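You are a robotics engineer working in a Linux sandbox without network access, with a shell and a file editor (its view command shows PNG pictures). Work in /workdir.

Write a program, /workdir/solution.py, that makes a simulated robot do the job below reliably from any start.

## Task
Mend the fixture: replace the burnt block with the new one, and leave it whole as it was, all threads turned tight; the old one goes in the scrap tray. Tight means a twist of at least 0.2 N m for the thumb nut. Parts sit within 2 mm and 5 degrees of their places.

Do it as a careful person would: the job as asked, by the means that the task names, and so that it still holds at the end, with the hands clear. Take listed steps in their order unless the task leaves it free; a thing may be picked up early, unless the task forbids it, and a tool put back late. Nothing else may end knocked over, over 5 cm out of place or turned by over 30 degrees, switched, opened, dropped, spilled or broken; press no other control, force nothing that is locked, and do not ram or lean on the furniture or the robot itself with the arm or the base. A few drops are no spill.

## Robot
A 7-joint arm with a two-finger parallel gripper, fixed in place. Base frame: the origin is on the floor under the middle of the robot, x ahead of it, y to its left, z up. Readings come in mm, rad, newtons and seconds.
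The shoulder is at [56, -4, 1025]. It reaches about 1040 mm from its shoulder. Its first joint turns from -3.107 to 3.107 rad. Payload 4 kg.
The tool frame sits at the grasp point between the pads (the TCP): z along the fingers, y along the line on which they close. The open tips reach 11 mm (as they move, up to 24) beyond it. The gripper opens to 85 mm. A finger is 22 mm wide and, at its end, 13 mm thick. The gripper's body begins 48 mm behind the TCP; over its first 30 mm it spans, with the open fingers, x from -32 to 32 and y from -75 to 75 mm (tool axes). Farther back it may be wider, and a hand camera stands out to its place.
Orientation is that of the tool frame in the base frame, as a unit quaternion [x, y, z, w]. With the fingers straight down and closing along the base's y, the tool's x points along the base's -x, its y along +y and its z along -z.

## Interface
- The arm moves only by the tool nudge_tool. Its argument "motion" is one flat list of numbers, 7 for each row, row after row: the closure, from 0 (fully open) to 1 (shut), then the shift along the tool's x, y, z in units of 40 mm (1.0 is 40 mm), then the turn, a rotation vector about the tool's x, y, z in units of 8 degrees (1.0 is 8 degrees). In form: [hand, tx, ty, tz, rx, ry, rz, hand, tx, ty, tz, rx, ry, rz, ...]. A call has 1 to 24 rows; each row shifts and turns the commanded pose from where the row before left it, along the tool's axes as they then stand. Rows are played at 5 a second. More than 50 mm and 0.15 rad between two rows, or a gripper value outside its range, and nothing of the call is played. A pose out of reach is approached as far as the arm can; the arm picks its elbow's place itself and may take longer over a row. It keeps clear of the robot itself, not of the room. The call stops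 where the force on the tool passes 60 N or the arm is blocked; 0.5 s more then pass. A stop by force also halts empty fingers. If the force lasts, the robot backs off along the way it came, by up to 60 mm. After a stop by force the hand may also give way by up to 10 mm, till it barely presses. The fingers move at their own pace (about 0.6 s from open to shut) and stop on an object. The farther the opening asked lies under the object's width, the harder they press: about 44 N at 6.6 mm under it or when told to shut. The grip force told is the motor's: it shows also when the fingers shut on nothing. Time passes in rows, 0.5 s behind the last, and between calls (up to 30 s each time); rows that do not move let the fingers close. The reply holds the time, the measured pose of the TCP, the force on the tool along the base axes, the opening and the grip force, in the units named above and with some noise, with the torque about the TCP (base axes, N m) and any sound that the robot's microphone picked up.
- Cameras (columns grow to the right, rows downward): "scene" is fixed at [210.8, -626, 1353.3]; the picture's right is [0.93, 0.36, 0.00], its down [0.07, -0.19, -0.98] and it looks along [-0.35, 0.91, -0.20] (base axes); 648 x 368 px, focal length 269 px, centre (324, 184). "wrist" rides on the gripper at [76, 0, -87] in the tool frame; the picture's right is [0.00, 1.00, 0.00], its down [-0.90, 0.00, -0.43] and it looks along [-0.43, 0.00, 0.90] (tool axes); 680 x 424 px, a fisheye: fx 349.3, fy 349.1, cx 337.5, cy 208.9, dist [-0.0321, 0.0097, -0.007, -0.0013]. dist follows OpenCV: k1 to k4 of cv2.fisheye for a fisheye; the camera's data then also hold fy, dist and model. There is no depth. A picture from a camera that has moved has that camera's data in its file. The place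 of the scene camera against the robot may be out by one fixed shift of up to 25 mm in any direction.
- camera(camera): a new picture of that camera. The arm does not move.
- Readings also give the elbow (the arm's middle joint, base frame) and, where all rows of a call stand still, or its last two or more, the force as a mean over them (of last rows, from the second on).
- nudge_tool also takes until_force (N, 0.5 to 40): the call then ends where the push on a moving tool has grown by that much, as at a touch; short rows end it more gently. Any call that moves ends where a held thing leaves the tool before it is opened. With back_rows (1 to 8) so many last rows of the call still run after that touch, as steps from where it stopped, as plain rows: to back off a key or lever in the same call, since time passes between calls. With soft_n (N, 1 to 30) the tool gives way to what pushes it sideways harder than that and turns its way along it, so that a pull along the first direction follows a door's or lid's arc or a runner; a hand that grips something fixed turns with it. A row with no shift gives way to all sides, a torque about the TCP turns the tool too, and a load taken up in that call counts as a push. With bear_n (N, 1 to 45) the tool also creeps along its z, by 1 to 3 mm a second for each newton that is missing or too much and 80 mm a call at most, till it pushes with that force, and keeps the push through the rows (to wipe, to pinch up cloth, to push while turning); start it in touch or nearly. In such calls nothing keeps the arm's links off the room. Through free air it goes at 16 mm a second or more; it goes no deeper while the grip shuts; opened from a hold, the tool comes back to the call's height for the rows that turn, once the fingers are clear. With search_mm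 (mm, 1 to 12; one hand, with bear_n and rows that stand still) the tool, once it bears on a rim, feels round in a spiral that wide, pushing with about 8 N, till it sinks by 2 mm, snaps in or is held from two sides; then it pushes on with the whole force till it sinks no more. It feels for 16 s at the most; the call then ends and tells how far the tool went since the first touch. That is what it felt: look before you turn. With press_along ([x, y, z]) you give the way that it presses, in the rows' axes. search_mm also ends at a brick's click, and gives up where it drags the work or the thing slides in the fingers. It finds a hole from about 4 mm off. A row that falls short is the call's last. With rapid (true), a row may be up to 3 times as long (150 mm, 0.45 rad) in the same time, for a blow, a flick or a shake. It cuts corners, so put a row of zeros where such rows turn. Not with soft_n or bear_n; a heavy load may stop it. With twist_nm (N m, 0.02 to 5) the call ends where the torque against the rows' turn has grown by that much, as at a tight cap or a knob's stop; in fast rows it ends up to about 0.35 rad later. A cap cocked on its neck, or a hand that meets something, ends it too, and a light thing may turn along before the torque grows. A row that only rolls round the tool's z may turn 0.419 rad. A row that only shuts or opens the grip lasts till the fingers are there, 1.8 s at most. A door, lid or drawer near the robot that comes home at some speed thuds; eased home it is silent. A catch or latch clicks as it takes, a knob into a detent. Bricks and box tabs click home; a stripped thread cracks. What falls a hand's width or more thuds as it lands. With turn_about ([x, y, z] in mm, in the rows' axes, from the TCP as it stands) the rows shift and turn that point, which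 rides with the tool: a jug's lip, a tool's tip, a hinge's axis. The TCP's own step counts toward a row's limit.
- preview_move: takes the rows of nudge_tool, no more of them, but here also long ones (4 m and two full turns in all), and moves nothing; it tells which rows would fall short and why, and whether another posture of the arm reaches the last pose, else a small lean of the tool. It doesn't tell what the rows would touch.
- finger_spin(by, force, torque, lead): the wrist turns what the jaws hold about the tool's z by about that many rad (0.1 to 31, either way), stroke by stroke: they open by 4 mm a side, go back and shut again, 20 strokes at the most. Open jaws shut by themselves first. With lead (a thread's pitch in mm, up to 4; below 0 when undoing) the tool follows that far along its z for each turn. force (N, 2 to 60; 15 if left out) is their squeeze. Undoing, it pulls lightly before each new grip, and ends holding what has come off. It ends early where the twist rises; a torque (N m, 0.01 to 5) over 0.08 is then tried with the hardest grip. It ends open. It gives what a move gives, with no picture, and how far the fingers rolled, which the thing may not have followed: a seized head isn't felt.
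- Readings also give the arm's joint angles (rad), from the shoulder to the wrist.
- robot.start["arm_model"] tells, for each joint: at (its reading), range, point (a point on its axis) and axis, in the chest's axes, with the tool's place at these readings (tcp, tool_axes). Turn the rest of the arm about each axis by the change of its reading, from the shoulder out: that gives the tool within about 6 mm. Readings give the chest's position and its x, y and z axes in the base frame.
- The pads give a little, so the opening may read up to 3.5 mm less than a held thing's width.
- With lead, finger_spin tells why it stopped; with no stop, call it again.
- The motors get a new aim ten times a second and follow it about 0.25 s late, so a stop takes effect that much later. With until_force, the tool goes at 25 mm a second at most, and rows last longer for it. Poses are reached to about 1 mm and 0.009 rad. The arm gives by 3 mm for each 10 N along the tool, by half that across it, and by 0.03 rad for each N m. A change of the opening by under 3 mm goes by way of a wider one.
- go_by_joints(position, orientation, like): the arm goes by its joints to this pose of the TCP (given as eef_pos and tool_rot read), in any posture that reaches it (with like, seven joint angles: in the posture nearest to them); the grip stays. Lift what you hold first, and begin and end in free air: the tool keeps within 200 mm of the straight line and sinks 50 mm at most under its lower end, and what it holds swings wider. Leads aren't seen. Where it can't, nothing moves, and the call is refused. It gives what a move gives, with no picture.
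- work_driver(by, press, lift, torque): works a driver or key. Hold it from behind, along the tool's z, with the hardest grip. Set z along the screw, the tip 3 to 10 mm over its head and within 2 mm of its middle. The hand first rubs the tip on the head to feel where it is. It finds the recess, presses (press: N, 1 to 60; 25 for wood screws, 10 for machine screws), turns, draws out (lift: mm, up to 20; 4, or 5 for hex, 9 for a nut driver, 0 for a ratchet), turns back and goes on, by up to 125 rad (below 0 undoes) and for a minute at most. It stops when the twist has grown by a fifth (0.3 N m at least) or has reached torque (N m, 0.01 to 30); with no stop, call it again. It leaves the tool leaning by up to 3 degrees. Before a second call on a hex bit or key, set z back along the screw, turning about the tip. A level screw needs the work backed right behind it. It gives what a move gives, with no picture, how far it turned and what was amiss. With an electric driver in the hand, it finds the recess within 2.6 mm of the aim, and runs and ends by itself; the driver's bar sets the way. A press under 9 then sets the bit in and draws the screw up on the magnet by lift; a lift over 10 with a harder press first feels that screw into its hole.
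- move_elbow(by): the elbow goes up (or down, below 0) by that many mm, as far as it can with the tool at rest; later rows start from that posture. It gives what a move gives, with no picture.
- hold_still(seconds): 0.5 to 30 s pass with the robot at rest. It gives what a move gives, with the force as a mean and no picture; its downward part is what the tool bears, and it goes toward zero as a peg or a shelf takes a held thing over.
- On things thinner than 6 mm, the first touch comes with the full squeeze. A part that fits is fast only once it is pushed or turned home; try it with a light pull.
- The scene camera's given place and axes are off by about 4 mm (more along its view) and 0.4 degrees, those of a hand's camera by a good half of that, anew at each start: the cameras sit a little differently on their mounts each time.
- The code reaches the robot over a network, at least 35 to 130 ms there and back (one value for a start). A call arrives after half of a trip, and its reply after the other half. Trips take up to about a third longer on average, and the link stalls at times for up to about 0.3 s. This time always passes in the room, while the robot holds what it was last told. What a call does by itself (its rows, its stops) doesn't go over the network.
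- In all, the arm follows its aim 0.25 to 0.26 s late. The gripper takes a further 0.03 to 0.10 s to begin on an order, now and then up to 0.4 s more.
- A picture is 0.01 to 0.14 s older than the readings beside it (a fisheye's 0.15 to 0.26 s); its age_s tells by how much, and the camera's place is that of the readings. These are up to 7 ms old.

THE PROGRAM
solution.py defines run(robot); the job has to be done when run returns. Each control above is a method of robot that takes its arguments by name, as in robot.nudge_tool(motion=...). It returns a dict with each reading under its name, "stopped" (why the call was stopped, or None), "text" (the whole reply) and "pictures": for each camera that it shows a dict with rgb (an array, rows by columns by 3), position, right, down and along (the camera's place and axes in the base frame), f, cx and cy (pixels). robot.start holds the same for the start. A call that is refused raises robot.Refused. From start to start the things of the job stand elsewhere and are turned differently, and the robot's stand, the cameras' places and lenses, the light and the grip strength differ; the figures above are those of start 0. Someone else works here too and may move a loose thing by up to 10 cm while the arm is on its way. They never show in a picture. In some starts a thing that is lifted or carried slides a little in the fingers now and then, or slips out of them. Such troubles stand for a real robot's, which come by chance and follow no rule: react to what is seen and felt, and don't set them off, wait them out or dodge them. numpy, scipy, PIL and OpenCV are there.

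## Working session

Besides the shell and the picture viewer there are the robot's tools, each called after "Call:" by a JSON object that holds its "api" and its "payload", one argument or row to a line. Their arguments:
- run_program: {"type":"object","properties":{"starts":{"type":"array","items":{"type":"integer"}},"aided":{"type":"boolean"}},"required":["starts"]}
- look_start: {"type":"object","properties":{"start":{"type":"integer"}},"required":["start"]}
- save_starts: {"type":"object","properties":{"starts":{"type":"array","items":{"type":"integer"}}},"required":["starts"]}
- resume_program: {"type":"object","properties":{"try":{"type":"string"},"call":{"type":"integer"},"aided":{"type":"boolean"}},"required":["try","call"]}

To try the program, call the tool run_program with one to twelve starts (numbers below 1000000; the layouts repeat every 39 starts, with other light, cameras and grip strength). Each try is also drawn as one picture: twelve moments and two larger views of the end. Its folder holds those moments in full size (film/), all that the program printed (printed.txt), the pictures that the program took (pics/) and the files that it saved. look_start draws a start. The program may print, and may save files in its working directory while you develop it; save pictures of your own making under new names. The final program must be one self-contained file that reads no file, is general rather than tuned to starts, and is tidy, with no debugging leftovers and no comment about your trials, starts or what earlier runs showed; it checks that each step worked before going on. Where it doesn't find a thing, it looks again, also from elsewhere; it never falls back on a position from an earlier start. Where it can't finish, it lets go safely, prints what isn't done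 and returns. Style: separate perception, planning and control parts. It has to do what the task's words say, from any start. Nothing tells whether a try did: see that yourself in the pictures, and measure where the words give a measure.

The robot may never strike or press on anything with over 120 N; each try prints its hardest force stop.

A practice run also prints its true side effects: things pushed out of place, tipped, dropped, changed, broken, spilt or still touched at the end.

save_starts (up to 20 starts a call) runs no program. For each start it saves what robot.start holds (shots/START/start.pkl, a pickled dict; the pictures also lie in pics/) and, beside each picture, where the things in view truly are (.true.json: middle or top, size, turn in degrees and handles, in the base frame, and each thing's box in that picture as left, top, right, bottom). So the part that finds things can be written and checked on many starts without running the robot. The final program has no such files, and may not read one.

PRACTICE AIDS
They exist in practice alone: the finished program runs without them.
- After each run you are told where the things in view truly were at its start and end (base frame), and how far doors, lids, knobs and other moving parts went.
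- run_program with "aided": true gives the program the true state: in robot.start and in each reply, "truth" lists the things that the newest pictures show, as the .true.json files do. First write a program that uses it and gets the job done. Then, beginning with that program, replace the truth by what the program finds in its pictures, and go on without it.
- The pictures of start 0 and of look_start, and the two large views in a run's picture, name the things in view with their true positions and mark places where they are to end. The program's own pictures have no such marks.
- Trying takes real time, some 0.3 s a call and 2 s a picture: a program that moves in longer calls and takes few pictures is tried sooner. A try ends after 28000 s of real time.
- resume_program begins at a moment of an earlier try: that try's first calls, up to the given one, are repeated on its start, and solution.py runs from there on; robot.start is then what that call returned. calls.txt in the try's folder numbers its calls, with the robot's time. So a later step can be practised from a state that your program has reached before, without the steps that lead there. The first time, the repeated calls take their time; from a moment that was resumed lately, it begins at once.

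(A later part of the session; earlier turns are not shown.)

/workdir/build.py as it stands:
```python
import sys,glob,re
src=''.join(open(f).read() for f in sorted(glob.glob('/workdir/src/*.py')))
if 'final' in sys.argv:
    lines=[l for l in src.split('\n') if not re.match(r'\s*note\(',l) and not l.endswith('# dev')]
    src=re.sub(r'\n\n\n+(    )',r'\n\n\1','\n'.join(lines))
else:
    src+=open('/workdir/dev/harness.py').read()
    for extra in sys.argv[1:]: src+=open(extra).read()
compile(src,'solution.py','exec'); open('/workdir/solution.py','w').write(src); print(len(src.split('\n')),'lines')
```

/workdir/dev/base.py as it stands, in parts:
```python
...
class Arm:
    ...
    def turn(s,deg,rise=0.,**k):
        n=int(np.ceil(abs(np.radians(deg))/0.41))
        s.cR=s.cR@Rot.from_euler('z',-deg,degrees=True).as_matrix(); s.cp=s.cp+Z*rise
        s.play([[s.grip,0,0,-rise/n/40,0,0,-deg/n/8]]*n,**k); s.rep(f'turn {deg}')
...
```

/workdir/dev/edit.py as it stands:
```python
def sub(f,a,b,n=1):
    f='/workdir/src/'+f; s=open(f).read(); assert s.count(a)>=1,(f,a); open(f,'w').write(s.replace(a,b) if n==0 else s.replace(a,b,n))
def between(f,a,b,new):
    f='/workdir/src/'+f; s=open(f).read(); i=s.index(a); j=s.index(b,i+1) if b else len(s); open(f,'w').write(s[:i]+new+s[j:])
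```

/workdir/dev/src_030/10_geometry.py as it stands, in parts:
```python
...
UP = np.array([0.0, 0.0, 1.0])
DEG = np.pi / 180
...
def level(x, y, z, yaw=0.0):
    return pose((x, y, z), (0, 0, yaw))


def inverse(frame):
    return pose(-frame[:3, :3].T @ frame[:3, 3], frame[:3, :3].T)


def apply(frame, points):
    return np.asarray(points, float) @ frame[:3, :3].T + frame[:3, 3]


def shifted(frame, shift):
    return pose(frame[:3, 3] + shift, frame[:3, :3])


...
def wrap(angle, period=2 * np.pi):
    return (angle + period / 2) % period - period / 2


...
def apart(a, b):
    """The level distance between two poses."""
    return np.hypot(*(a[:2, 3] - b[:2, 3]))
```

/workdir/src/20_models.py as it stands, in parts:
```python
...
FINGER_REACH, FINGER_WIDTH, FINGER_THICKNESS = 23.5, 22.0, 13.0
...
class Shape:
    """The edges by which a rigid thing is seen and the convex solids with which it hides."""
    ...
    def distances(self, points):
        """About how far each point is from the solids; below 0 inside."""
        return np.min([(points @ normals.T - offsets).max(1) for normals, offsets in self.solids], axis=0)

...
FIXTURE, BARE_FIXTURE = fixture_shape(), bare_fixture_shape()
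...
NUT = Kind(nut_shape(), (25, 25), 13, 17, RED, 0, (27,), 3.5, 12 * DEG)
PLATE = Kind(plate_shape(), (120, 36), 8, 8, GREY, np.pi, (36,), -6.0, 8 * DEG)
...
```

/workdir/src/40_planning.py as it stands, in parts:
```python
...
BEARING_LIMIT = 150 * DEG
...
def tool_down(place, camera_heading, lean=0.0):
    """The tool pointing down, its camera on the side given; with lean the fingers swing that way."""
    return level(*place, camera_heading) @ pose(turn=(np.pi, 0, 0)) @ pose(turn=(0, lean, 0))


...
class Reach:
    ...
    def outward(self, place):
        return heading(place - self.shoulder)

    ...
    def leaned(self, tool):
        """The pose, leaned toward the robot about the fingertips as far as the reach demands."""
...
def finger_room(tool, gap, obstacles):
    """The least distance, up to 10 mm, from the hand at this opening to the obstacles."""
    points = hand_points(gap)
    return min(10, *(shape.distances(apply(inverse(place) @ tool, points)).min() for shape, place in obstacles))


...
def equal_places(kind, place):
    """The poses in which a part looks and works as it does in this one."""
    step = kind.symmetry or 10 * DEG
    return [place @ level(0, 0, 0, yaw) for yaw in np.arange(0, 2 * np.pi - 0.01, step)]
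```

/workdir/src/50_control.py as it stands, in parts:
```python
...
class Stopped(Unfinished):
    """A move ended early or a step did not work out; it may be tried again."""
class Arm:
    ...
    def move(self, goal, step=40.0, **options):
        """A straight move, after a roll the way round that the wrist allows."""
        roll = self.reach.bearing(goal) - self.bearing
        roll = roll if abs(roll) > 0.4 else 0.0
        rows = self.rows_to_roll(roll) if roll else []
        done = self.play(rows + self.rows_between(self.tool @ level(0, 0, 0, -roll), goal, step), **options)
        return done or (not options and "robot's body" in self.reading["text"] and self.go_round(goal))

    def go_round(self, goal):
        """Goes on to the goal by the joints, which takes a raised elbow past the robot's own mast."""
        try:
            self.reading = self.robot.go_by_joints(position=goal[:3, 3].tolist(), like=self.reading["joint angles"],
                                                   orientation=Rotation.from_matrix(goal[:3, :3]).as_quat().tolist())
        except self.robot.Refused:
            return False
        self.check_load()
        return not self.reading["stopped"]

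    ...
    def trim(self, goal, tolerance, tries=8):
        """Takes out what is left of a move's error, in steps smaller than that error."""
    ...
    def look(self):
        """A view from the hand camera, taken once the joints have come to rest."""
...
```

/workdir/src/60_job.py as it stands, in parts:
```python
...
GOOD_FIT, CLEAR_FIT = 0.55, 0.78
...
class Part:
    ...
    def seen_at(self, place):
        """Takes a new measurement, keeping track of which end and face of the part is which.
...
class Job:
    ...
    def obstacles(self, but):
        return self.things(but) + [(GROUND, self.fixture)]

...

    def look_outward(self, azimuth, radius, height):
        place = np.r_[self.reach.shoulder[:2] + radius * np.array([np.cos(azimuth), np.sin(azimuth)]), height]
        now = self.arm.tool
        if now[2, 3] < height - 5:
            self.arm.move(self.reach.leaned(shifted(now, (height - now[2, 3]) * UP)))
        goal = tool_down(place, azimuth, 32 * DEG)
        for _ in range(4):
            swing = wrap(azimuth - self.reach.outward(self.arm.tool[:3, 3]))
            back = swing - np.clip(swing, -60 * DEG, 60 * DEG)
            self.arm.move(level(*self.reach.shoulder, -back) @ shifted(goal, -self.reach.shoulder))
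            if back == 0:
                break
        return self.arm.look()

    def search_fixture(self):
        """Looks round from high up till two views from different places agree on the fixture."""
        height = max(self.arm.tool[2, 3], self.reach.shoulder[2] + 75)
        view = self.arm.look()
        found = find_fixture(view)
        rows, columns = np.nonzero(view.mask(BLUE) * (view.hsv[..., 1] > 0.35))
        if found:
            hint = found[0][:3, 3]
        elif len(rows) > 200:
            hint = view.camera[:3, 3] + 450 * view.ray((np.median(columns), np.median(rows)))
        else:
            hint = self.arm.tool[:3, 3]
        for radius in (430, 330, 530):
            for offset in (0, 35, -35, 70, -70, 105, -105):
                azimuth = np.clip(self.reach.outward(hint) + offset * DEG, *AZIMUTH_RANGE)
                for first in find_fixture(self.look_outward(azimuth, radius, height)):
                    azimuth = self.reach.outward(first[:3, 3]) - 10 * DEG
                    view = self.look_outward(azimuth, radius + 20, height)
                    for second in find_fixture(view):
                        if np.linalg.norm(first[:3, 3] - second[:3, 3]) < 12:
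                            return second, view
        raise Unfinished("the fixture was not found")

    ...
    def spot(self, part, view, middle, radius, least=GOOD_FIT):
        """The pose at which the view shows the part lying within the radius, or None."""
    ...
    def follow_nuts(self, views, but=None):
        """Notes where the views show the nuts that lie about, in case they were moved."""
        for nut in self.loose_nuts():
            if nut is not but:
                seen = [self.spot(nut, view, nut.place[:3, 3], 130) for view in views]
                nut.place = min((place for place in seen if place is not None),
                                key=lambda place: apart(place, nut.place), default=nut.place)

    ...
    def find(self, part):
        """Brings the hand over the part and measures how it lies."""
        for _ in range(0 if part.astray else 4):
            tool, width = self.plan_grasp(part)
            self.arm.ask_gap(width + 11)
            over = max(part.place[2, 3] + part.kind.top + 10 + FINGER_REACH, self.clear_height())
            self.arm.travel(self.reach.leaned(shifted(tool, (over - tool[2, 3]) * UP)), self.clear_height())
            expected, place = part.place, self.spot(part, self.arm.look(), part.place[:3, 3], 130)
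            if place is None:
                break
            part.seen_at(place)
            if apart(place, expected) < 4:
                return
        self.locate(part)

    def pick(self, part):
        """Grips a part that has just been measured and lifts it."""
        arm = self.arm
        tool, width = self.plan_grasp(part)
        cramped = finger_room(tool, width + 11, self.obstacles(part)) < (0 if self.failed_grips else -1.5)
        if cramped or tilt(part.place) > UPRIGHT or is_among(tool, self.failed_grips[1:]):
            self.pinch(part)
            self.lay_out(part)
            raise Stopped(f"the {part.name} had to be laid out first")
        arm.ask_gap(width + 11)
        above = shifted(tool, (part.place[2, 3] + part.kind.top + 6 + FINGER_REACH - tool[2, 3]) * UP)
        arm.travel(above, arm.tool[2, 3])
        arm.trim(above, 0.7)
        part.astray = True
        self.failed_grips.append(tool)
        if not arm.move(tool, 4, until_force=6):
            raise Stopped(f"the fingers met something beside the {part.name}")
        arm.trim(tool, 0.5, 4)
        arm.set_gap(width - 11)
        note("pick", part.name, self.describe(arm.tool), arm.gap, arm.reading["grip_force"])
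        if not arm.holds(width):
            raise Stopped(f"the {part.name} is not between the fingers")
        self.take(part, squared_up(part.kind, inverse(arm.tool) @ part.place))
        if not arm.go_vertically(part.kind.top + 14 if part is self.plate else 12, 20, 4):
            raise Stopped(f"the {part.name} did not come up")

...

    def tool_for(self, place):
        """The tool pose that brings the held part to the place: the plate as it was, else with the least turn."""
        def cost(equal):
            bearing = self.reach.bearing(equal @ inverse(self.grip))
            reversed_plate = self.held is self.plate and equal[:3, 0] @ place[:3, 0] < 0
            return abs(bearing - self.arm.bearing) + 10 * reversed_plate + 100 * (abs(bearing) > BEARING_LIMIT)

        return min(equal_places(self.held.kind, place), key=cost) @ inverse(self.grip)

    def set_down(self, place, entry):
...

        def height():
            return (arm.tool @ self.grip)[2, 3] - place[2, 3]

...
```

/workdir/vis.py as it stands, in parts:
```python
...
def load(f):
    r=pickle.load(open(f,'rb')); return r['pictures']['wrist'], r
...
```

```bash
cd /workdir && cat > /tmp/q.py <<'EOF'
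exec(open('/workdir/dev/use.py').read())
F=np.eye(4)
def dense(gap):
    x,y,b=np.meshgrid(np.linspace(-1,1,45),np.linspace(0,1,27),np.arange(0,12,1.))
    P=np.stack([x*11,y*(13+.12*b)+gap/2,FINGER_REACH-b],-1).reshape(-1,3); return np.vstack([P,P*(1,-1,1)])
for (px,py) in ((-36,90),(-36,88),(-34,88),(-32,90),(-30,92)):
  print(px,py)
  for label,obs in (('no plate',[(BARE_FIXTURE,F),(NUT.shape,level(-px,py,0))]),('plate',[(BARE_FIXTURE,F),(NUT.shape,level(-px,py,0)),(PLATE.shape,level(0,50,7))])):
    out=[]
    for yaw in range(0,180,10):
        T=tool_down((px,py,27),yaw*DEG); o=[(s,p) for s,p in obs]
        d=min(s.distances(apply(inverse(p)@T,dense(38)))[apply(T,dense(38))[:,2]>0].min() if s is not BARE_FIXTURE else Shape([],s.solids[2:]).distances(apply(T,dense(38))).min() for s,p in o)
        out.append(f'{yaw}:{finger_room(T,38,o):.1f}/{d:.1f}')
    print('  ',label,' '.join(out))
EOF
python3 /tmp/q.py
```

```text
-36 90
   no plate 0:-2.0/-2.0 10:-3.5/-3.5 20:-3.5/-3.5 30:-3.5/-3.5 40:-3.5/-3.5 50:-3.5/-3.5 60:-3.5/-3.5 70:-1.8/-2.6 80:0.9/0.4 90:3.5/4.0 100:3.5/7.5 110:3.5/6.9 120:3.2/2.8 130:-1.0/-1.1 140:-3.1/-3.3 150:-2.2/-2.3 160:-1.9/-2.0 170:-2.0/-2.5
   plate 0:-2.0/-3.5 10:-3.5/-3.5 20:-3.5/-3.5 30:-3.5/-3.5 40:-3.5/-3.5 50:-3.5/-3.5 60:-3.5/-3.5 70:-1.8/-2.6 80:0.9/0.4 90:3.5/4.0 100:3.5/5.6 110:1.9/1.2 120:-1.5/-2.9 130:-1.5/-3.5 140:-3.1/-3.5 150:-2.2/-3.5 160:-1.9/-3.5 170:-2.0/-3.5
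-36 88
   no plate 0:-2.0/-2.0 10:-3.5/-3.5 20:-3.5/-3.5 30:-3.5/-3.5 40:-3.5/-3.5 50:-3.5/-3.5 60:-3.5/-3.5 70:-0.8/-1.1 80:2.1/2.1 90:3.5/6.0 100:3.5/9.5 110:3.5/5.4 120:2.4/1.5 130:-1.6/-2.3 140:-3.1/-3.5 150:-2.2/-3.5 160:-2.2/-3.4 170:-2.6/-3.5
   plate 0:-2.0/-3.5 10:-3.5/-3.5 20:-3.5/-3.5 30:-3.5/-3.5 40:-3.5/-3.5 50:-3.5/-3.5 60:-3.5/-3.5 70:-1.5/-1.7 80:2.1/2.1 90:3.5/6.0 100:3.5/3.9 110:-0.1/-0.3 120:-1.5/-3.5 130:-1.6/-3.5 140:-3.1/-3.5 150:-2.2/-3.5 160:-2.2/-3.5 170:-2.6/-3.5
-34 88
   no plate 0:0.0/0.0 10:-3.5/-3.5 20:-3.5/-3.5 30:-3.5/-3.5 40:-3.5/-3.5 50:-3.5/-3.5 60:-3.5/-3.5 70:-1.3/-1.7 80:2.1/1.8 90:3.5/6.0 100:3.5/9.5 110:3.5/4.9 120:1.2/0.8 130:-3.0/-3.0 140:-2.0/-3.4 150:-1.7/-2.8 160:-2.2/-2.9 170:-3.5/-3.5
   plate 0:-1.5/-3.5 10:-3.5/-3.5 20:-3.5/-3.5 30:-3.5/-3.5 40:-3.5/-3.5 50:-3.5/-3.5 60:-3.5/-3.5 70:-1.5/-1.7 80:2.1/1.8 90:3.5/6.0 100:3.5/3.6 110:-0.1/-0.8 120:-1.5/-3.5 130:-3.0/-3.5 140:-2.0/-3.5 150:-1.7/-3.5 160:-2.2/-3.5 170:-3.5/-3.5
-32 90
   no plate 0:2.0/2.0 10:-3.4/-3.4 20:-3.2/-3.5 30:-3.5/-3.5 40:-3.5/-3.5 50:-3.5/-3.5 60:-3.5/-3.5 70:-3.3/-3.5 80:0.1/-0.2 90:3.5/4.0 100:3.5/7.5 110:3.5/6.3 120:2.2/2.2 130:-1.0/-1.1 140:-0.0/-1.5 150:0.3/-1.0 160:-0.2/-1.1 170:-1.6/-1.9
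   plate 0:-1.5/-3.5 10:-3.4/-3.5 20:-3.2/-3.5 30:-3.5/-3.5 40:-3.5/-3.5 50:-3.5/-3.5 60:-3.5/-3.5 70:-3.3/-3.5 80:0.1/-0.2 90:3.5/4.0 100:3.5/5.4 110:0.3/0.3 120:-1.5/-3.5 130:-1.5/-3.5 140:-1.5/-3.5 150:-1.5/-3.5 160:-1.5/-3.5 170:-1.6/-3.5
-30 92
   no plate 0:3.5/4.0 10:-1.4/-1.4 20:-3.5/-3.5 30:-3.5/-3.5 40:-3.5/-3.5 50:-3.5/-3.5 60:-3.5/-3.5 70:-3.2/-3.5 80:-1.9/-2.2 90:2.0/2.0 100:3.5/5.5 110:3.5/8.3 120:3.5/4.1 130:1.0/0.7 140:1.5/0.3 150:1.8/0.9 160:1.5/0.7 170:0.4/-0.1
   plate 0:-1.5/-3.5 10:-1.5/-3.5 20:-3.5/-3.5 30:-3.5/-3.5 40:-3.5/-3.5 50:-3.5/-3.5 60:-3.5/-3.5 70:-3.2/-3.5 80:-1.9/-2.2 90:2.0/2.0 100:3.5/5.5 110:2.3/2.3 120:-1.5/-2.1 130:-1.5/-3.5 140:-1.5/-3.5 150:-1.5/-3.5 160:-1.5/-3.5 170:-1.5/-3.5
```

```bash
cd /workdir && cp -r src dev/src_041 && cat > /tmp/e.py <<'EOF'
exec(open('/workdir/dev/edit.py').read())
J='src/60_job.py'
sub(J,'''            expected, place = part.place, self.spot(part, self.arm.look(), part.place[:3, 3], 130)
            if place is None:
                break
            part.seen_at(place)
''','''            view = self.arm.look()
            expected, place = part.place, self.spot(part, view, part.place[:3, 3], 130)
            if place is None:
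                break
            part.seen_at(place)
            self.follow_nuts([view], but=part)
''')
sub(J,'''        arm.trim(above, 0.7)
        part.astray = True
''','''        arm.trim(above, 0.7)
        seen = self.spot(part, arm.look(), part.place[:3, 3], 130, CLEAR_FIT)
        if seen is not None and apart(seen, part.place) > 10:
            part.seen_at(seen)
            raise Stopped(f"the {part.name} has been moved")
        part.astray = True
''')
between(J,'    def tool_for(self, place):','        def height():','''    def choose_turn(self, place):
        """The place turned for the held part: the plate as it was, else with room for the fingers and little turn."""
        arm, others = self.arm, self.obstacles(self.held)

        def cost(equal):
            tool = equal @ inverse(self.grip)
            bearing, lack = self.reach.bearing(tool), max(3 - finger_room(tool, arm.load + 9, others), 0)
            reversed_plate = self.held is self.plate and equal[:3, 0] @ place[:3, 0] < 0
            return abs(bearing - arm.bearing) + 2 * lack + 30 * reversed_plate + 100 * (abs(bearing) > BEARING_LIMIT)

        return min(equal_places(self.held.kind, place), key=cost)

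    def set_down(self, place, entry):
        """Lowers the held part and tells whether it got to the place; pins or studs begin 'entry' over that."""
        arm, place = self.arm, self.choose_turn(place)

        def aim(height):
            return self.reach.leaned(shifted(place, height * UP) @ inverse(self.grip))

''')
EOF
cat dev/edit.py; python3 /tmp/e.py; grep -n "tool_for" src/*; sed -n '/def choose_turn/,/def release/p' src/60_job.py; cat dev/p_mast.py; python3 - <<'EOF'
import pickle
rows=pickle.load(open('/tmp/casts.pkl','rb'))
rows=[r for r in rows if r['az']>78]
print(len(rows)); print([(r['s'],round(r['az']),round(r['z'])) for r in sorted(rows,key=lambda r:r['s']%39)])
EOF
```

```text
def sub(f,a,b,n=1):
    f='/workdir/src/'+f; s=open(f).read(); assert s.count(a)>=1,(f,a); open(f,'w').write(s.replace(a,b) if n==0 else s.replace(a,b,n))
def between(f,a,b,new):
    f='/workdir/src/'+f; s=open(f).read(); i=s.index(a); j=s.index(b,i+1) if b else len(s); open(f,'w').write(s[:i]+new+s[j:])
src/60_job.py:399:    def tool_for(self, place):
src/60_job.py:413:            return self.reach.leaned(self.tool_for(shifted(place, height * UP)))

def _run(robot):
    arm = Arm(robot)
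    def show(tag):
        r = arm.reading; note(tag, r["t"], r["eef_pos"], r["elbow"], r["joint angles"], [v for k, v in r.items() if "out of" in k], r["stopped"])
    def stuck():
        now = arm.tool; arm.move(shifted(now, (1100 - now[2, 3]) * UP))
        az = 80 * DEG
        goal = tool_down(np.r_[arm.reach.shoulder[:2] + 430 * np.array([np.cos(az), np.sin(az)]), 1100], az, 32 * DEG)
        arm.move(goal); show("try"); return goal
    home, q0 = arm.tool, list(arm.reading["joint angles"])
    def back():
        arm.reading = robot.go_by_joints(position=[float(x) for x in home[:3, 3]], orientation=[float(x) for x in Rotation.from_matrix(home[:3, :3]).as_quat()], like=q0); show("home")
    goal = stuck()
    arm.move(shifted(arm.tool, (60, 0, 0))); show("shift x")
    arm.move(goal); show("again")
    back(); goal = stuck()
    arm.reading = robot.move_elbow(by=-40); show("elbow -40"); note(arm.reading["text"].replace("\n", " / ")[:900])
    arm.move(goal); show("again")
    back(); goal = stuck()
    q = np.array(arm.reading["joint angles"]) + [-0.6, 0, -0.6, 0, 0, 0, 0]
    arm.reading = robot.go_by_joints(position=arm.reading["eef_pos"], orientation=arm.reading["tool_rot"], like=[float(x) for x in q]); show("by joints")
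    arm.move(goal); show("again")
    back(); goal = stuck()
    q = np.array(arm.reading["joint angles"]) + [-0.6, 0, -0.6, 0, 0, 0, 0]
    arm.reading = robot.go_by_joints(position=[float(x) for x in goal[:3, 3]], orientation=[float(x) for x in Rotation.from_matrix(goal[:3, :3]).as_quat()], like=[float(x) for x in q]); show("by joints to goal")
    for az in (90, 100, 110, 60):
        az *= DEG
        arm.move(tool_down(np.r_[arm.reach.shoulder[:2] + 430 * np.array([np.cos(az), np.sin(az)]), 1100], az, 32 * DEG)); show(f"az {az/DEG:.0f}")
72
[(2067, 99, 1097), (2106, 83, 1080), (1, 106, 1110), (2107, 89, 1084), (2146, 82, 1057), (2, 81, 1097), (2031, 87, 1025), (2070, 95, 1014), (2148, 93, 1104), (2110, 102, 1042), (2033, 89, 1048), (2111, 84, 1016), (2150, 85, 1021), (2034, 111, 1038), (2073, 115, 1019), (2035, 102, 1070), (2113, 78, 1114), (10, 87, 1088), (2155, 79, 1046), (2000, 97, 1082), (2039, 98, 1069), (2078, 102, 1035), (2156, 89, 1087), (2040, 125, 1070), (2079, 96, 1072), (2002, 102, 1119), (2041, 112, 1104), (2158, 101, 1088), (2081, 88, 1055), (2159, 80, 1027), (2043, 90, 1048), (2082, 83, 1052), (2121, 108, 1090), (2044, 108, 1095), (2122, 113, 1113), (2045, 117, 1113), (2084, 111, 1046), (18, 103, 1039), (2048, 101, 1091), (2087, 93, 1016), (2126, 90, 1030), (21, 84, 1031), (2010, 85, 1028), (2049, 97, 1072), (2088, 112, 1051), (2127, 105, 1064), (2012, 99, 1018), (2131, 91, 1086), (27, 116, 1049), (2017, 83, 1048), (2056, 84, 1098), (2057, 85, 1013), (2096, 100, 1016), (2135, 97, 1109), (30, 110, 1112), (2097, 84, 1082), (2020, 92, 1046), (2059, 104, 1070), (2098, 108, 1089), (2137, 88, 1080), (32, 105, 1071), (2060, 104, 1095), (2138, 115, 1102), (2139, 91, 1034), (2101, 108, 1029), (2141, 83, 1063), (2025, 114, 1044), (2142, 106, 1065), (2026, 100,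 1082), (2065, 96, 1078), (2143, 89, 1095), (2144, 91, 1102)]Traceback (most recent call last):
  File "/tmp/e.py", line 3, in <module>
    sub(J,'''            expected, place = part.place, self.spot(part, self.arm.look(), part.place[:3, 3], 130)
    ~~~^^^^^^^^^^^^^^^^^^^^^^^^^^^^^^^^^^^^^^^^^^^^^^^^^^^^^^^^^^^^^^^^^^^^^^^^^^^^^^^^^^^^^^^^^^^^^^^^^^^^^^^^
                if place is None:
                ^^^^^^^^^^^^^^^^^
    ...<7 lines>...
                self.follow_nuts([view], but=part)
                ^^^^^^^^^^^^^^^^^^^^^^^^^^^^^^^^^^
    ''')
    ^^^^
  File "<string>", line 2, in sub
FileNotFoundError: [Errno 2] No such file or directory: '/workdir/src/src/60_job.py'
```

```bash
cd /workdir && sed -i "s#J='src/60_job.py'#J='60_job.py'#" /tmp/e.py && python3 /tmp/e.py; grep -n "tool_for" src/*; cat > dev/p_first.py <<'EOF'

def _run(robot):
    job = Job(robot); arm = job.arm
    def show(tag):
        r = arm.reading; print(tag, "t", r["t"], r["eef_pos"], "elbow", r["elbow"], np.round(r["joint angles"], 2).tolist(), [v[:60] for k, v in r.items() if "out of" in k], (r["stopped"] or "")[:70])
    home, q0 = arm.tool, list(arm.reading["joint angles"])
    show("start")
    height = max(arm.tool[2, 3], job.reach.shoulder[2] + 75)
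    az = min(job.reach.outward(arm.tool[:3, 3]), 80 * DEG)
    goal = tool_down(np.r_[arm.reach.shoulder[:2] + 430 * np.array([np.cos(az), np.sin(az)]), height], az, 32 * DEG)
    ok = arm.go_round(goal); show(f"joints {ok}")
    try:
        arm.reading = robot.go_by_joints(position=home[:3, 3].tolist(), orientation=Rotation.from_matrix(home[:3, :3]).as_quat().tolist(), like=q0)
    except robot.Refused as e:
        print("home refused", e); return
    go_round, arm.go_round = arm.go_round, lambda goal: False
    ok = arm.move(goal); show(f"rows {ok}")
EOF
python3 build.py dev/p_first.py
```

```text
1774 lines
```

Call:
{"api": "run_program", "payload": {
  "starts": [2084,1007,2040,2073,2034,2025,2101,2012,2096,2070,2045,2087],
  "aided": true
}}

```text
start 2084: the program ran to its end; ended at 13 s after 3 calls; force stops 0; side effects: none; picture: runs/042_start2084/film.png
truly, at the start (base frame, mm): new block middle [209.0, 429.0, 763.0], turned 167.0 degrees; clamp plate middle [136.0, 532.0, 795.0], turned -45.0 degrees; thumb nut middle [104.0, 565.0, 807.0], turned -45.0 degrees; thumb nut middle [169.0, 500.0, 807.0], turned -45.0 degrees; burnt block middle [136.0, 532.0, 798.0], turned -45.0 degrees; scrap tray top [444.0, 380.0, 754.0], turned -48.0 degrees
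truly, at the end (base frame, mm): new block middle [209.0, 429.0, 763.0], turned 167.0 degrees; clamp plate middle [136.0, 532.0, 795.0], turned -45.0 degrees; thumb nut middle [104.0, 565.0, 807.0], turned -45.0 degrees; thumb nut middle [169.0, 500.0, 807.0], turned -45.0 degrees; burnt block middle [136.0, 532.0, 798.0], turned -45.0 degrees; scrap tray top [444.0, 380.0, 754.0], turned -48.0 degrees
start t 0.0 [-111.3, 456.7, 1046.4] elbow [53.6, 191.8, 1398.2] [1.64, 0.48, -0.48, 1.28, 0.22, 1.43, 1.04] [] 
joints True t 3.4 [135.2, 423.4, 1099.4] elbow [40.4, -33.1, 1447.2] [0.8, -0.09, -0.53, 1.91, -0.1, 0.76, 0.11] [] 
rows True t 12.7 [132.5, 422.8, 1098.2] elbow [38.6, -36.7, 1443.0] [0.9, -0.09, -0.44, 1.92, -0.1, 0.75, 0.1] []

start 1007: the program ran to its end; ended at 15 s after 3 calls; force stops 0; side effects: none; picture: runs/042_start1007/film.png
truly, at the start (base frame, mm): new block middle [105.0, 768.0, 763.0], turned -94.0 degrees; clamp plate middle [136.0, 603.0, 795.0], turned -45.0 degrees; thumb nut middle [104.0, 636.0, 807.0], turned -45.0 degrees; thumb nut middle [169.0, 571.0, 807.0], turned -45.0 degrees; burnt block middle [136.0, 603.0, 798.0], turned -45.0 degrees; scrap tray top [342.0, 490.0, 754.0], turned -42.0 degrees; scrap tray middle [342.0, 490.0, 765.0], turned -42.0 degrees
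truly, at the end (base frame, mm): new block middle [105.0, 768.0, 763.0], turned -94.0 degrees; clamp plate middle [136.0, 603.0, 795.0], turned -45.0 degrees; thumb nut middle [104.0, 636.0, 807.0], turned -45.0 degrees; thumb nut middle [169.0, 571.0, 807.0], turned -45.0 degrees; burnt block middle [136.0, 603.0, 798.0], turned -45.0 degrees; scrap tray top [342.0, 490.0, 754.0], turned -42.0 degrees; scrap tray middle [342.0, 490.0, 765.0], turned -42.0 degrees
start t 0.0 [95.5, 449.6, 1046.7] elbow [81.8, 141.3, 1420.7] [1.46, 0.35, -0.04, 1.43, 0.02, 1.36, 1.64] [] 
joints True t 4.7 [134.7, 424.0, 1099.6] elbow [2.1, -22.0, 1439.1] [0.24, -0.14, -1.0, 1.9, -0.26, 0.78, 0.27] [] 
rows True t 14.9 [134.5, 423.8, 1100.5] elbow [62.9, -36.8, 1442.3] [1.45, -0.09, 0.05, 1.92, 0.0, 0.75, 0.01] []

start 2040: the program ran to its end; ended at 10 s after 3 calls; force stops 0; side effects: none; picture: runs/042_start2040/film.png
truly, at the start (base frame, mm): new block middle [124.0, 476.0, 763.0], turned -60.0 degrees; clamp plate middle [101.0, 568.0, 795.0], turned -45.0 degrees; thumb nut middle [69.0, 600.0, 807.0], turned -45.0 degrees; thumb nut middle [134.0, 535.0, 807.0], turned -45.0 degrees; burnt block middle [101.0, 568.0, 798.0], turned -45.0 degrees; scrap tray top [301.0, 443.0, 754.0], turned -132.0 degrees
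truly, at the end (base frame, mm): new block middle [124.0, 476.0, 763.0], turned -60.0 degrees; clamp plate middle [101.0, 568.0, 795.0], turned -45.0 degrees; thumb nut middle [69.0, 600.0, 807.0], turned -45.0 degrees; thumb nut middle [134.0, 535.0, 807.0], turned -45.0 degrees; burnt block middle [101.0, 568.0, 798.0], turned -45.0 degrees; scrap tray top [301.0, 443.0, 754.0], turned -132.0 degrees; scrap tray middle [301.0, 443.0, 765.0], turned -132.0 degrees
start t 0.0 [-175.1, 333.2, 1070.4] elbow [112.6, 208.1, 1384.5] [1.37, 0.55, -1.36, 1.48, 0.54, 1.54, 0.43] [] 
joints True t 3.0 [135.6, 423.3, 1099.5] elbow [32.3, -33.1, 1442.3] [0.63, -0.09, -0.67, 1.9, -0.15, 0.76, 0.16] [] 
rows True t 10.4 [135.2, 422.3, 1098.8] elbow [10.7, -25.1, 1441.6] [0.35, -0.12, -0.9, 1.9, -0.23, 0.77, 0.24] []

start 2073: the program ran to its end; ended at 10 s after 3 calls; force stops 0; side effects: none; picture: runs/042_start2073/film.png
truly, at the start (base frame, mm): new block middle [214.0, 492.0, 763.0], turned 145.0 degrees; clamp plate middle [136.0, 603.0, 795.0], turned -45.0 degrees; thumb nut middle [104.0, 636.0, 807.0], turned -45.0 degrees; thumb nut middle [169.0, 571.0, 807.0], turned -45.0 degrees; burnt block middle [136.0, 603.0, 798.0], turned -45.0 degrees; scrap tray top [373.0, 469.0, 754.0], turned -56.0 degrees
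truly, at the end (base frame, mm): new block middle [214.0, 492.0, 763.0], turned 145.0 degrees; clamp plate middle [136.0, 603.0, 795.0], turned -45.0 degrees; thumb nut middle [104.0, 636.0, 807.0], turned -45.0 degrees; thumb nut middle [169.0, 571.0, 807.0], turned -45.0 degrees; burnt block middle [136.0, 603.0, 798.0], turned -45.0 degrees; scrap tray top [373.0, 469.0, 754.0], turned -56.0 degrees; scrap tray middle [373.0, 469.0, 765.0], turned -56.0 degrees
start t 0.0 [-142.0, 433.3, 1018.7] elbow [57.9, 201.3, 1395.1] [1.61, 0.51, -0.65, 1.38, 0.3, 1.35, 0.88] [] 
joints True t 3.0 [135.1, 423.3, 1099.6] elbow [38.1, -34.0, 1444.0] [0.82, -0.09, -0.51, 1.91, -0.11, 0.75, 0.11] [] 
rows True t 9.6 [136.5, 421.4, 1098.8] elbow [36.0, -39.2, 1440.4] [0.87, -0.09, -0.45, 1.92, -0.12, 0.75, 0.13] []

start 2034: the program ran to its end; ended at 10 s after 3 calls; force stops 0; side effects: none; picture: runs/042_start2034/film.png
truly, at the start (base frame, mm): new block middle [214.0, 492.0, 763.0], turned 145.0 degrees; clamp plate middle [136.0, 603.0, 795.0], turned -45.0 degrees; thumb nut middle [104.0, 636.0, 807.0], turned -45.0 degrees; thumb nut middle [169.0, 571.0, 807.0], turned -45.0 degrees; burnt block middle [136.0, 603.0, 798.0], turned -45.0 degrees; scrap tray top [373.0, 469.0, 754.0], turned -56.0 degrees
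truly, at the end (base frame, mm): new block middle [214.0, 492.0, 763.0], turned 145.0 degrees; clamp plate middle [136.0, 603.0, 795.0], turned -45.0 degrees; thumb nut middle [104.0, 636.0, 807.0], turned -45.0 degrees; thumb nut middle [169.0, 571.0, 807.0], turned -45.0 degrees; burnt block middle [136.0, 603.0, 798.0], turned -45.0 degrees; scrap tray top [373.0, 469.0, 754.0], turned -56.0 degrees; scrap tray middle [373.0, 469.0, 765.0], turned -56.0 degrees
start t 0.0 [-81.3, 367.6, 1037.9] elbow [99.7, 122.1, 1424.4] [1.32, 0.32, -0.82, 1.61, 0.24, 1.31, 0.96] [] 
joints True t 3.1 [135.0, 423.3, 1099.4] elbow [32.3, -31.2, 1446.8] [0.68, -0.09, -0.64, 1.9, -0.13, 0.76, 0.14] [] 
rows True t 10.2 [133.8, 423.5, 1101.0] elbow [35.9, -38.3, 1441.5] [0.8, -0.09, -0.53, 1.91, -0.1, 0.75, 0.1] []

start 2025: the program ran to its end; ended at 10 s after 3 calls; force stops 0; side effects: none; picture: runs/042_start2025/film.png
truly, at the start (base frame, mm): new block middle [248.0, 480.0, 763.0], turned 94.0 degrees; clamp plate middle [136.0, 603.0, 795.0], turned -45.0 degrees; thumb nut middle [104.0, 636.0, 807.0], turned -45.0 degrees; thumb nut middle [169.0, 571.0, 807.0], turned -45.0 degrees; burnt block middle [136.0, 603.0, 798.0], turned -45.0 degrees; scrap tray top [354.0, 545.0, 754.0], turned -48.0 degrees
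truly, at the end (base frame, mm): new block middle [248.0, 480.0, 763.0], turned 94.0 degrees; clamp plate middle [136.0, 603.0, 795.0], turned -45.0 degrees; thumb nut middle [104.0, 636.0, 807.0], turned -45.0 degrees; thumb nut middle [169.0, 571.0, 807.0], turned -45.0 degrees; burnt block middle [136.0, 603.0, 798.0], turned -45.0 degrees; scrap tray top [354.0, 545.0, 754.0], turned -48.0 degrees; scrap tray middle [354.0, 545.0, 765.0], turned -48.0 degrees
start t 0.0 [-136.5, 439.0, 1044.5] elbow [62.4, 201.1, 1395.9] [1.59, 0.5, -0.67, 1.31, 0.3, 1.43, 0.9] [] 
joints True t 3.0 [135.9, 423.7, 1099.8] elbow [38.4, -33.5, 1445.3] [0.83, -0.09, -0.5, 1.91, -0.11, 0.76, 0.12] [] 
rows True t 10.1 [135.7, 423.7, 1100.3] elbow [40.0, -36.6, 1444.7] [0.94, -0.09, -0.4, 1.92, -0.09, 0.74, 0.09] []

start 2101: the program ran to its end; ended at 9 s after 3 calls; force stops 0; side effects: none; picture: runs/042_start2101/film.png
truly, at the start (base frame, mm): new block middle [397.0, 510.0, 763.0], turned 107.0 degrees; clamp plate middle [278.0, 603.0, 795.0], turned -45.0 degrees; thumb nut middle [245.0, 636.0, 807.0], turned -45.0 degrees; thumb nut middle [310.0, 571.0, 807.0], turned -45.0 degrees; burnt block middle [278.0, 603.0, 798.0], turned -45.0 degrees; scrap tray top [543.0, 419.0, 754.0], turned -57.0 degrees
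truly, at the end (base frame, mm): new block middle [397.0, 510.0, 763.0], turned 107.0 degrees; clamp plate middle [278.0, 603.0, 795.0], turned -45.0 degrees; thumb nut middle [245.0, 636.0, 807.0], turned -45.0 degrees; thumb nut middle [310.0, 571.0, 807.0], turned -45.0 degrees; burnt block middle [278.0, 603.0, 798.0], turned -45.0 degrees; scrap tray top [543.0, 419.0, 754.0], turned -57.0 degrees
start t 0.0 [-83.2, 452.1, 1029.0] elbow [53.0, 178.8, 1407.7] [1.63, 0.44, -0.39, 1.38, 0.17, 1.35, 1.12] [] 
joints True t 3.6 [134.6, 423.3, 1099.3] elbow [29.7, -29.5, 1443.8] [0.69, -0.09, -0.62, 1.91, -0.13, 0.75, 0.13] [] 
rows False t 8.7 [-83.6, 451.8, 1029.6] elbow [59.3, 179.1, 1407.8] [1.61, 0.44, -0.41, 1.38, 0.18, 1.35, 0.64] [] stopped in row 3: the arm was blocked (arm near the robot's body); the

start 2012: the program ran to its end; ended at 15 s after 3 calls; force stops 0; side effects: none; picture: runs/042_start2012/film.png
truly, at the start (base frame, mm): new block middle [399.0, 444.0, 763.0], turned -84.0 degrees; clamp plate middle [278.0, 532.0, 795.0], turned -45.0 degrees; thumb nut middle [245.0, 565.0, 807.0], turned -45.0 degrees; thumb nut middle [310.0, 500.0, 807.0], turned -45.0 degrees; burnt block middle [278.0, 532.0, 798.0], turned -45.0 degrees; scrap tray top [538.0, 413.0, 754.0], turned -38.0 degrees
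truly, at the end (base frame, mm): new block middle [399.0, 444.0, 763.0], turned -84.0 degrees; clamp plate middle [278.0, 532.0, 795.0], turned -45.0 degrees; thumb nut middle [245.0, 565.0, 807.0], turned -45.0 degrees; thumb nut middle [310.0, 500.0, 807.0], turned -45.0 degrees; burnt block middle [278.0, 532.0, 798.0], turned -45.0 degrees; scrap tray top [538.0, 413.0, 754.0], turned -38.0 degrees
start t 0.0 [-9.0, 459.8, 1018.2] elbow [50.6, 159.9, 1413.1] [1.66, 0.4, -0.08, 1.45, 0.03, 1.3, 1.4] [] 
joints True t 4.4 [134.4, 423.3, 1099.6] elbow [31.3, -30.6, 1444.5] [0.7, -0.09, -0.62, 1.9, -0.12, 0.76, 0.13] [] 
rows True t 15.0 [133.4, 423.5, 1100.3] elbow [49.5, -41.1, 1445.9] [1.16, -0.09, -0.2, 1.92, -0.05, 0.74, 0.06] []

start 2096: the program ran to its end; ended at 13 s after 3 calls; force stops 0; side effects: none; picture: runs/042_start2096/film.png
truly, at the start (base frame, mm): new block middle [404.0, 386.0, 763.0], turned -160.0 degrees; clamp plate middle [243.0, 426.0, 795.0], turned -45.0 degrees; thumb nut middle [210.0, 459.0, 807.0], turned -45.0 degrees; thumb nut middle [275.0, 394.0, 807.0], turned -45.0 degrees; burnt block middle [243.0, 426.0, 798.0], turned -45.0 degrees; scrap tray top [509.0, 227.0, 754.0], turned -53.0 degrees; leaflet middle [10.0, 785.0, 883.0], turned -34.0 degrees
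truly, at the end (base frame, mm): new block middle [404.0, 386.0, 763.0], turned -160.0 degrees; clamp plate middle [243.0, 426.0, 795.0], turned -45.0 degrees; thumb nut middle [210.0, 459.0, 807.0], turned -45.0 degrees; thumb nut middle [275.0, 394.0, 807.0], turned -45.0 degrees; burnt block middle [243.0, 426.0, 798.0], turned -45.0 degrees; scrap tray top [509.0, 227.0, 754.0], turned -53.0 degrees
start t 0.0 [-18.6, 459.3, 1016.2] elbow [54.9, 163.3, 1412.9] [1.64, 0.41, -0.14, 1.44, 0.06, 1.29, 1.35] [] 
joints True t 4.3 [134.4, 423.2, 1099.2] elbow [33.7, -32.1, 1444.1] [0.75, -0.09, -0.57, 1.91, -0.12, 0.75, 0.13] [] 
rows True t 12.6 [134.4, 423.6, 1099.3] elbow [59.8, -37.1, 1445.5] [1.37, -0.09, -0.02, 1.92, -0.01, 0.75, 0.01] []

start 2070: the program ran to its end; ended at 13 s after 3 calls; force stops 0; side effects: none; picture: runs/042_start2070/film.png
truly, at the start (base frame, mm): new block middle [500.0, 404.0, 763.0], turned -20.0 degrees; clamp plate middle [313.0, 497.0, 795.0], turned -45.0 degrees; thumb nut middle [281.0, 530.0, 807.0], turned -45.0 degrees; thumb nut middle [346.0, 465.0, 807.0], turned -45.0 degrees; burnt block middle [313.0, 497.0, 798.0], turned -45.0 degrees; scrap tray top [633.0, 339.0, 754.0], turned -33.0 degrees; leaflet middle [86.0, 869.0, 883.0], turned -35.0 degrees
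truly, at the end (base frame, mm): new block middle [500.0, 404.0, 763.0], turned -20.0 degrees; clamp plate middle [313.0, 497.0, 795.0], turned -45.0 degrees; thumb nut middle [281.0, 530.0, 807.0], turned -45.0 degrees; thumb nut middle [346.0, 465.0, 807.0], turned -45.0 degrees; burnt block middle [313.0, 497.0, 798.0], turned -45.0 degrees; scrap tray top [633.0, 339.0, 754.0], turned -33.0 degrees
start t 0.0 [16.8, 459.5, 1013.5] elbow [52.9, 160.1, 1414.9] [1.65, 0.39, -0.02, 1.47, 0.01, 1.28, 1.47] [] 
joints True t 4.6 [134.5, 423.7, 1099.5] elbow [29.5, -32.8, 1440.0] [0.68, -0.1, -0.63, 1.91, -0.14, 0.75, 0.14] [] 
rows True t 12.5 [134.8, 424.7, 1097.0] elbow [62.8, -36.6, 1443.4] [1.49, -0.09, 0.1, 1.93, 0.0, 0.74, 0.0] []

start 2045: the program ran to its end; ended at 3 s after 2 calls; force stops 0; side effects: none; picture: runs/042_start2045/film.png
truly, at the start (base frame, mm): new block middle [209.0, 429.0, 763.0], turned 167.0 degrees; clamp plate middle [136.0, 532.0, 795.0], turned -45.0 degrees; thumb nut middle [104.0, 565.0, 807.0], turned -45.0 degrees; thumb nut middle [169.0, 500.0, 807.0], turned -45.0 degrees; burnt block middle [136.0, 532.0, 798.0], turned -45.0 degrees; scrap tray top [444.0, 380.0, 754.0], turned -48.0 degrees
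truly, at the end (base frame, mm): new block middle [209.0, 429.0, 763.0], turned 167.0 degrees; clamp plate middle [136.0, 532.0, 795.0], turned -45.0 degrees; thumb nut middle [104.0, 565.0, 807.0], turned -45.0 degrees; thumb nut middle [169.0, 500.0, 807.0], turned -45.0 degrees; burnt block middle [136.0, 532.0, 798.0], turned -45.0 degrees; scrap tray top [444.0, 380.0, 754.0], turned -48.0 degrees
start t 0.0 [-119.0, 357.1, 1113.0] elbow [104.1, 132.8, 1418.8] [1.31, 0.36, -1.05, 1.39, 0.31, 1.57, 0.8] [] 
joints True t 3.0 [135.1, 422.8, 1112.9] elbow [41.5, -37.3, 1443.7] [0.96, -0.1, -0.38, 1.88, -0.08, 0.8, 0.09] [] 
home refused it found no way there; nothing moved

start 2087: the program ran to its end; ended at 15 s after 3 calls; force stops 0; side effects: none; picture: runs/042_start2087/film.png
truly, at the start (base frame, mm): new block middle [387.0, 590.0, 763.0], turned 138.0 degrees; clamp plate middle [243.0, 639.0, 795.0], turned -45.0 degrees; thumb nut middle [210.0, 671.0, 807.0], turned -45.0 degrees; thumb nut middle [275.0, 606.0, 807.0], turned -45.0 degrees; scrap tray top [498.0, 495.0, 754.0], turned 44.0 degrees
truly, at the end (base frame, mm): new block middle [387.0, 590.0, 763.0], turned 138.0 degrees; clamp plate middle [243.0, 639.0, 795.0], turned -45.0 degrees; thumb nut middle [210.0, 671.0, 807.0], turned -45.0 degrees; thumb nut middle [275.0, 606.0, 807.0], turned -45.0 degrees; burnt block middle [243.0, 639.0, 798.0], turned -45.0 degrees; scrap tray top [498.0, 495.0, 754.0], turned 44.0 degrees
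start t 0.0 [35.3, 458.5, 1015.8] elbow [57.6, 160.1, 1415.1] [1.62, 0.38, 0.0, 1.48, 0.0, 1.28, 1.52] [] 
joints True t 4.7 [134.7, 423.1, 1099.9] elbow [37.2, -34.8, 1443.6] [0.76, -0.09, -0.56, 1.91, -0.12, 0.76, 0.13] [] 
rows True t 15.1 [134.9, 424.6, 1099.5] elbow [55.3, -37.5, 1446.4] [1.31, -0.08, -0.07, 1.92, -0.02, 0.76, 0.03] []
```

```bash
cd /workdir && cat > /tmp/e.py <<'EOF'
exec(open('/workdir/dev/edit.py').read())
between('60_job.py','    def look_outward(self','    def search_fixture','''    def look_outward(self, azimuth, radius, height):
        """A view from high up in one direction, reached in swings of at most 60 degrees round the shoulder."""
        spoke = np.array([radius * np.cos(azimuth), radius * np.sin(azimuth), height - self.reach.shoulder[2]])
        for _ in range(4):
            swing = wrap(azimuth - self.reach.outward(self.arm.tool[:3, 3]))
            left = swing - np.clip(swing, -60 * DEG, 60 * DEG)
            goal = level(*self.reach.shoulder, -left) @ tool_down(spoke, azimuth, 32 * DEG)
            if not self.arm.swing_to(goal):
                self.arm.move(goal)
            if left == 0:
                break
        return self.arm.look()

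''')
sub('50_control.py','self.go_round(goal)','self.swing_to(goal)')
sub('50_control.py','''    def go_round(self, goal):
        """Goes on to the goal by the joints, which takes a raised elbow past the robot's own mast."""''','''    def swing_to(self, goal):
        """Goes to the goal by the joints, which also takes a raised elbow past the robot's own mast."""''')
EOF
python3 /tmp/e.py && python3 build.py
```

```text
1756 lines
```

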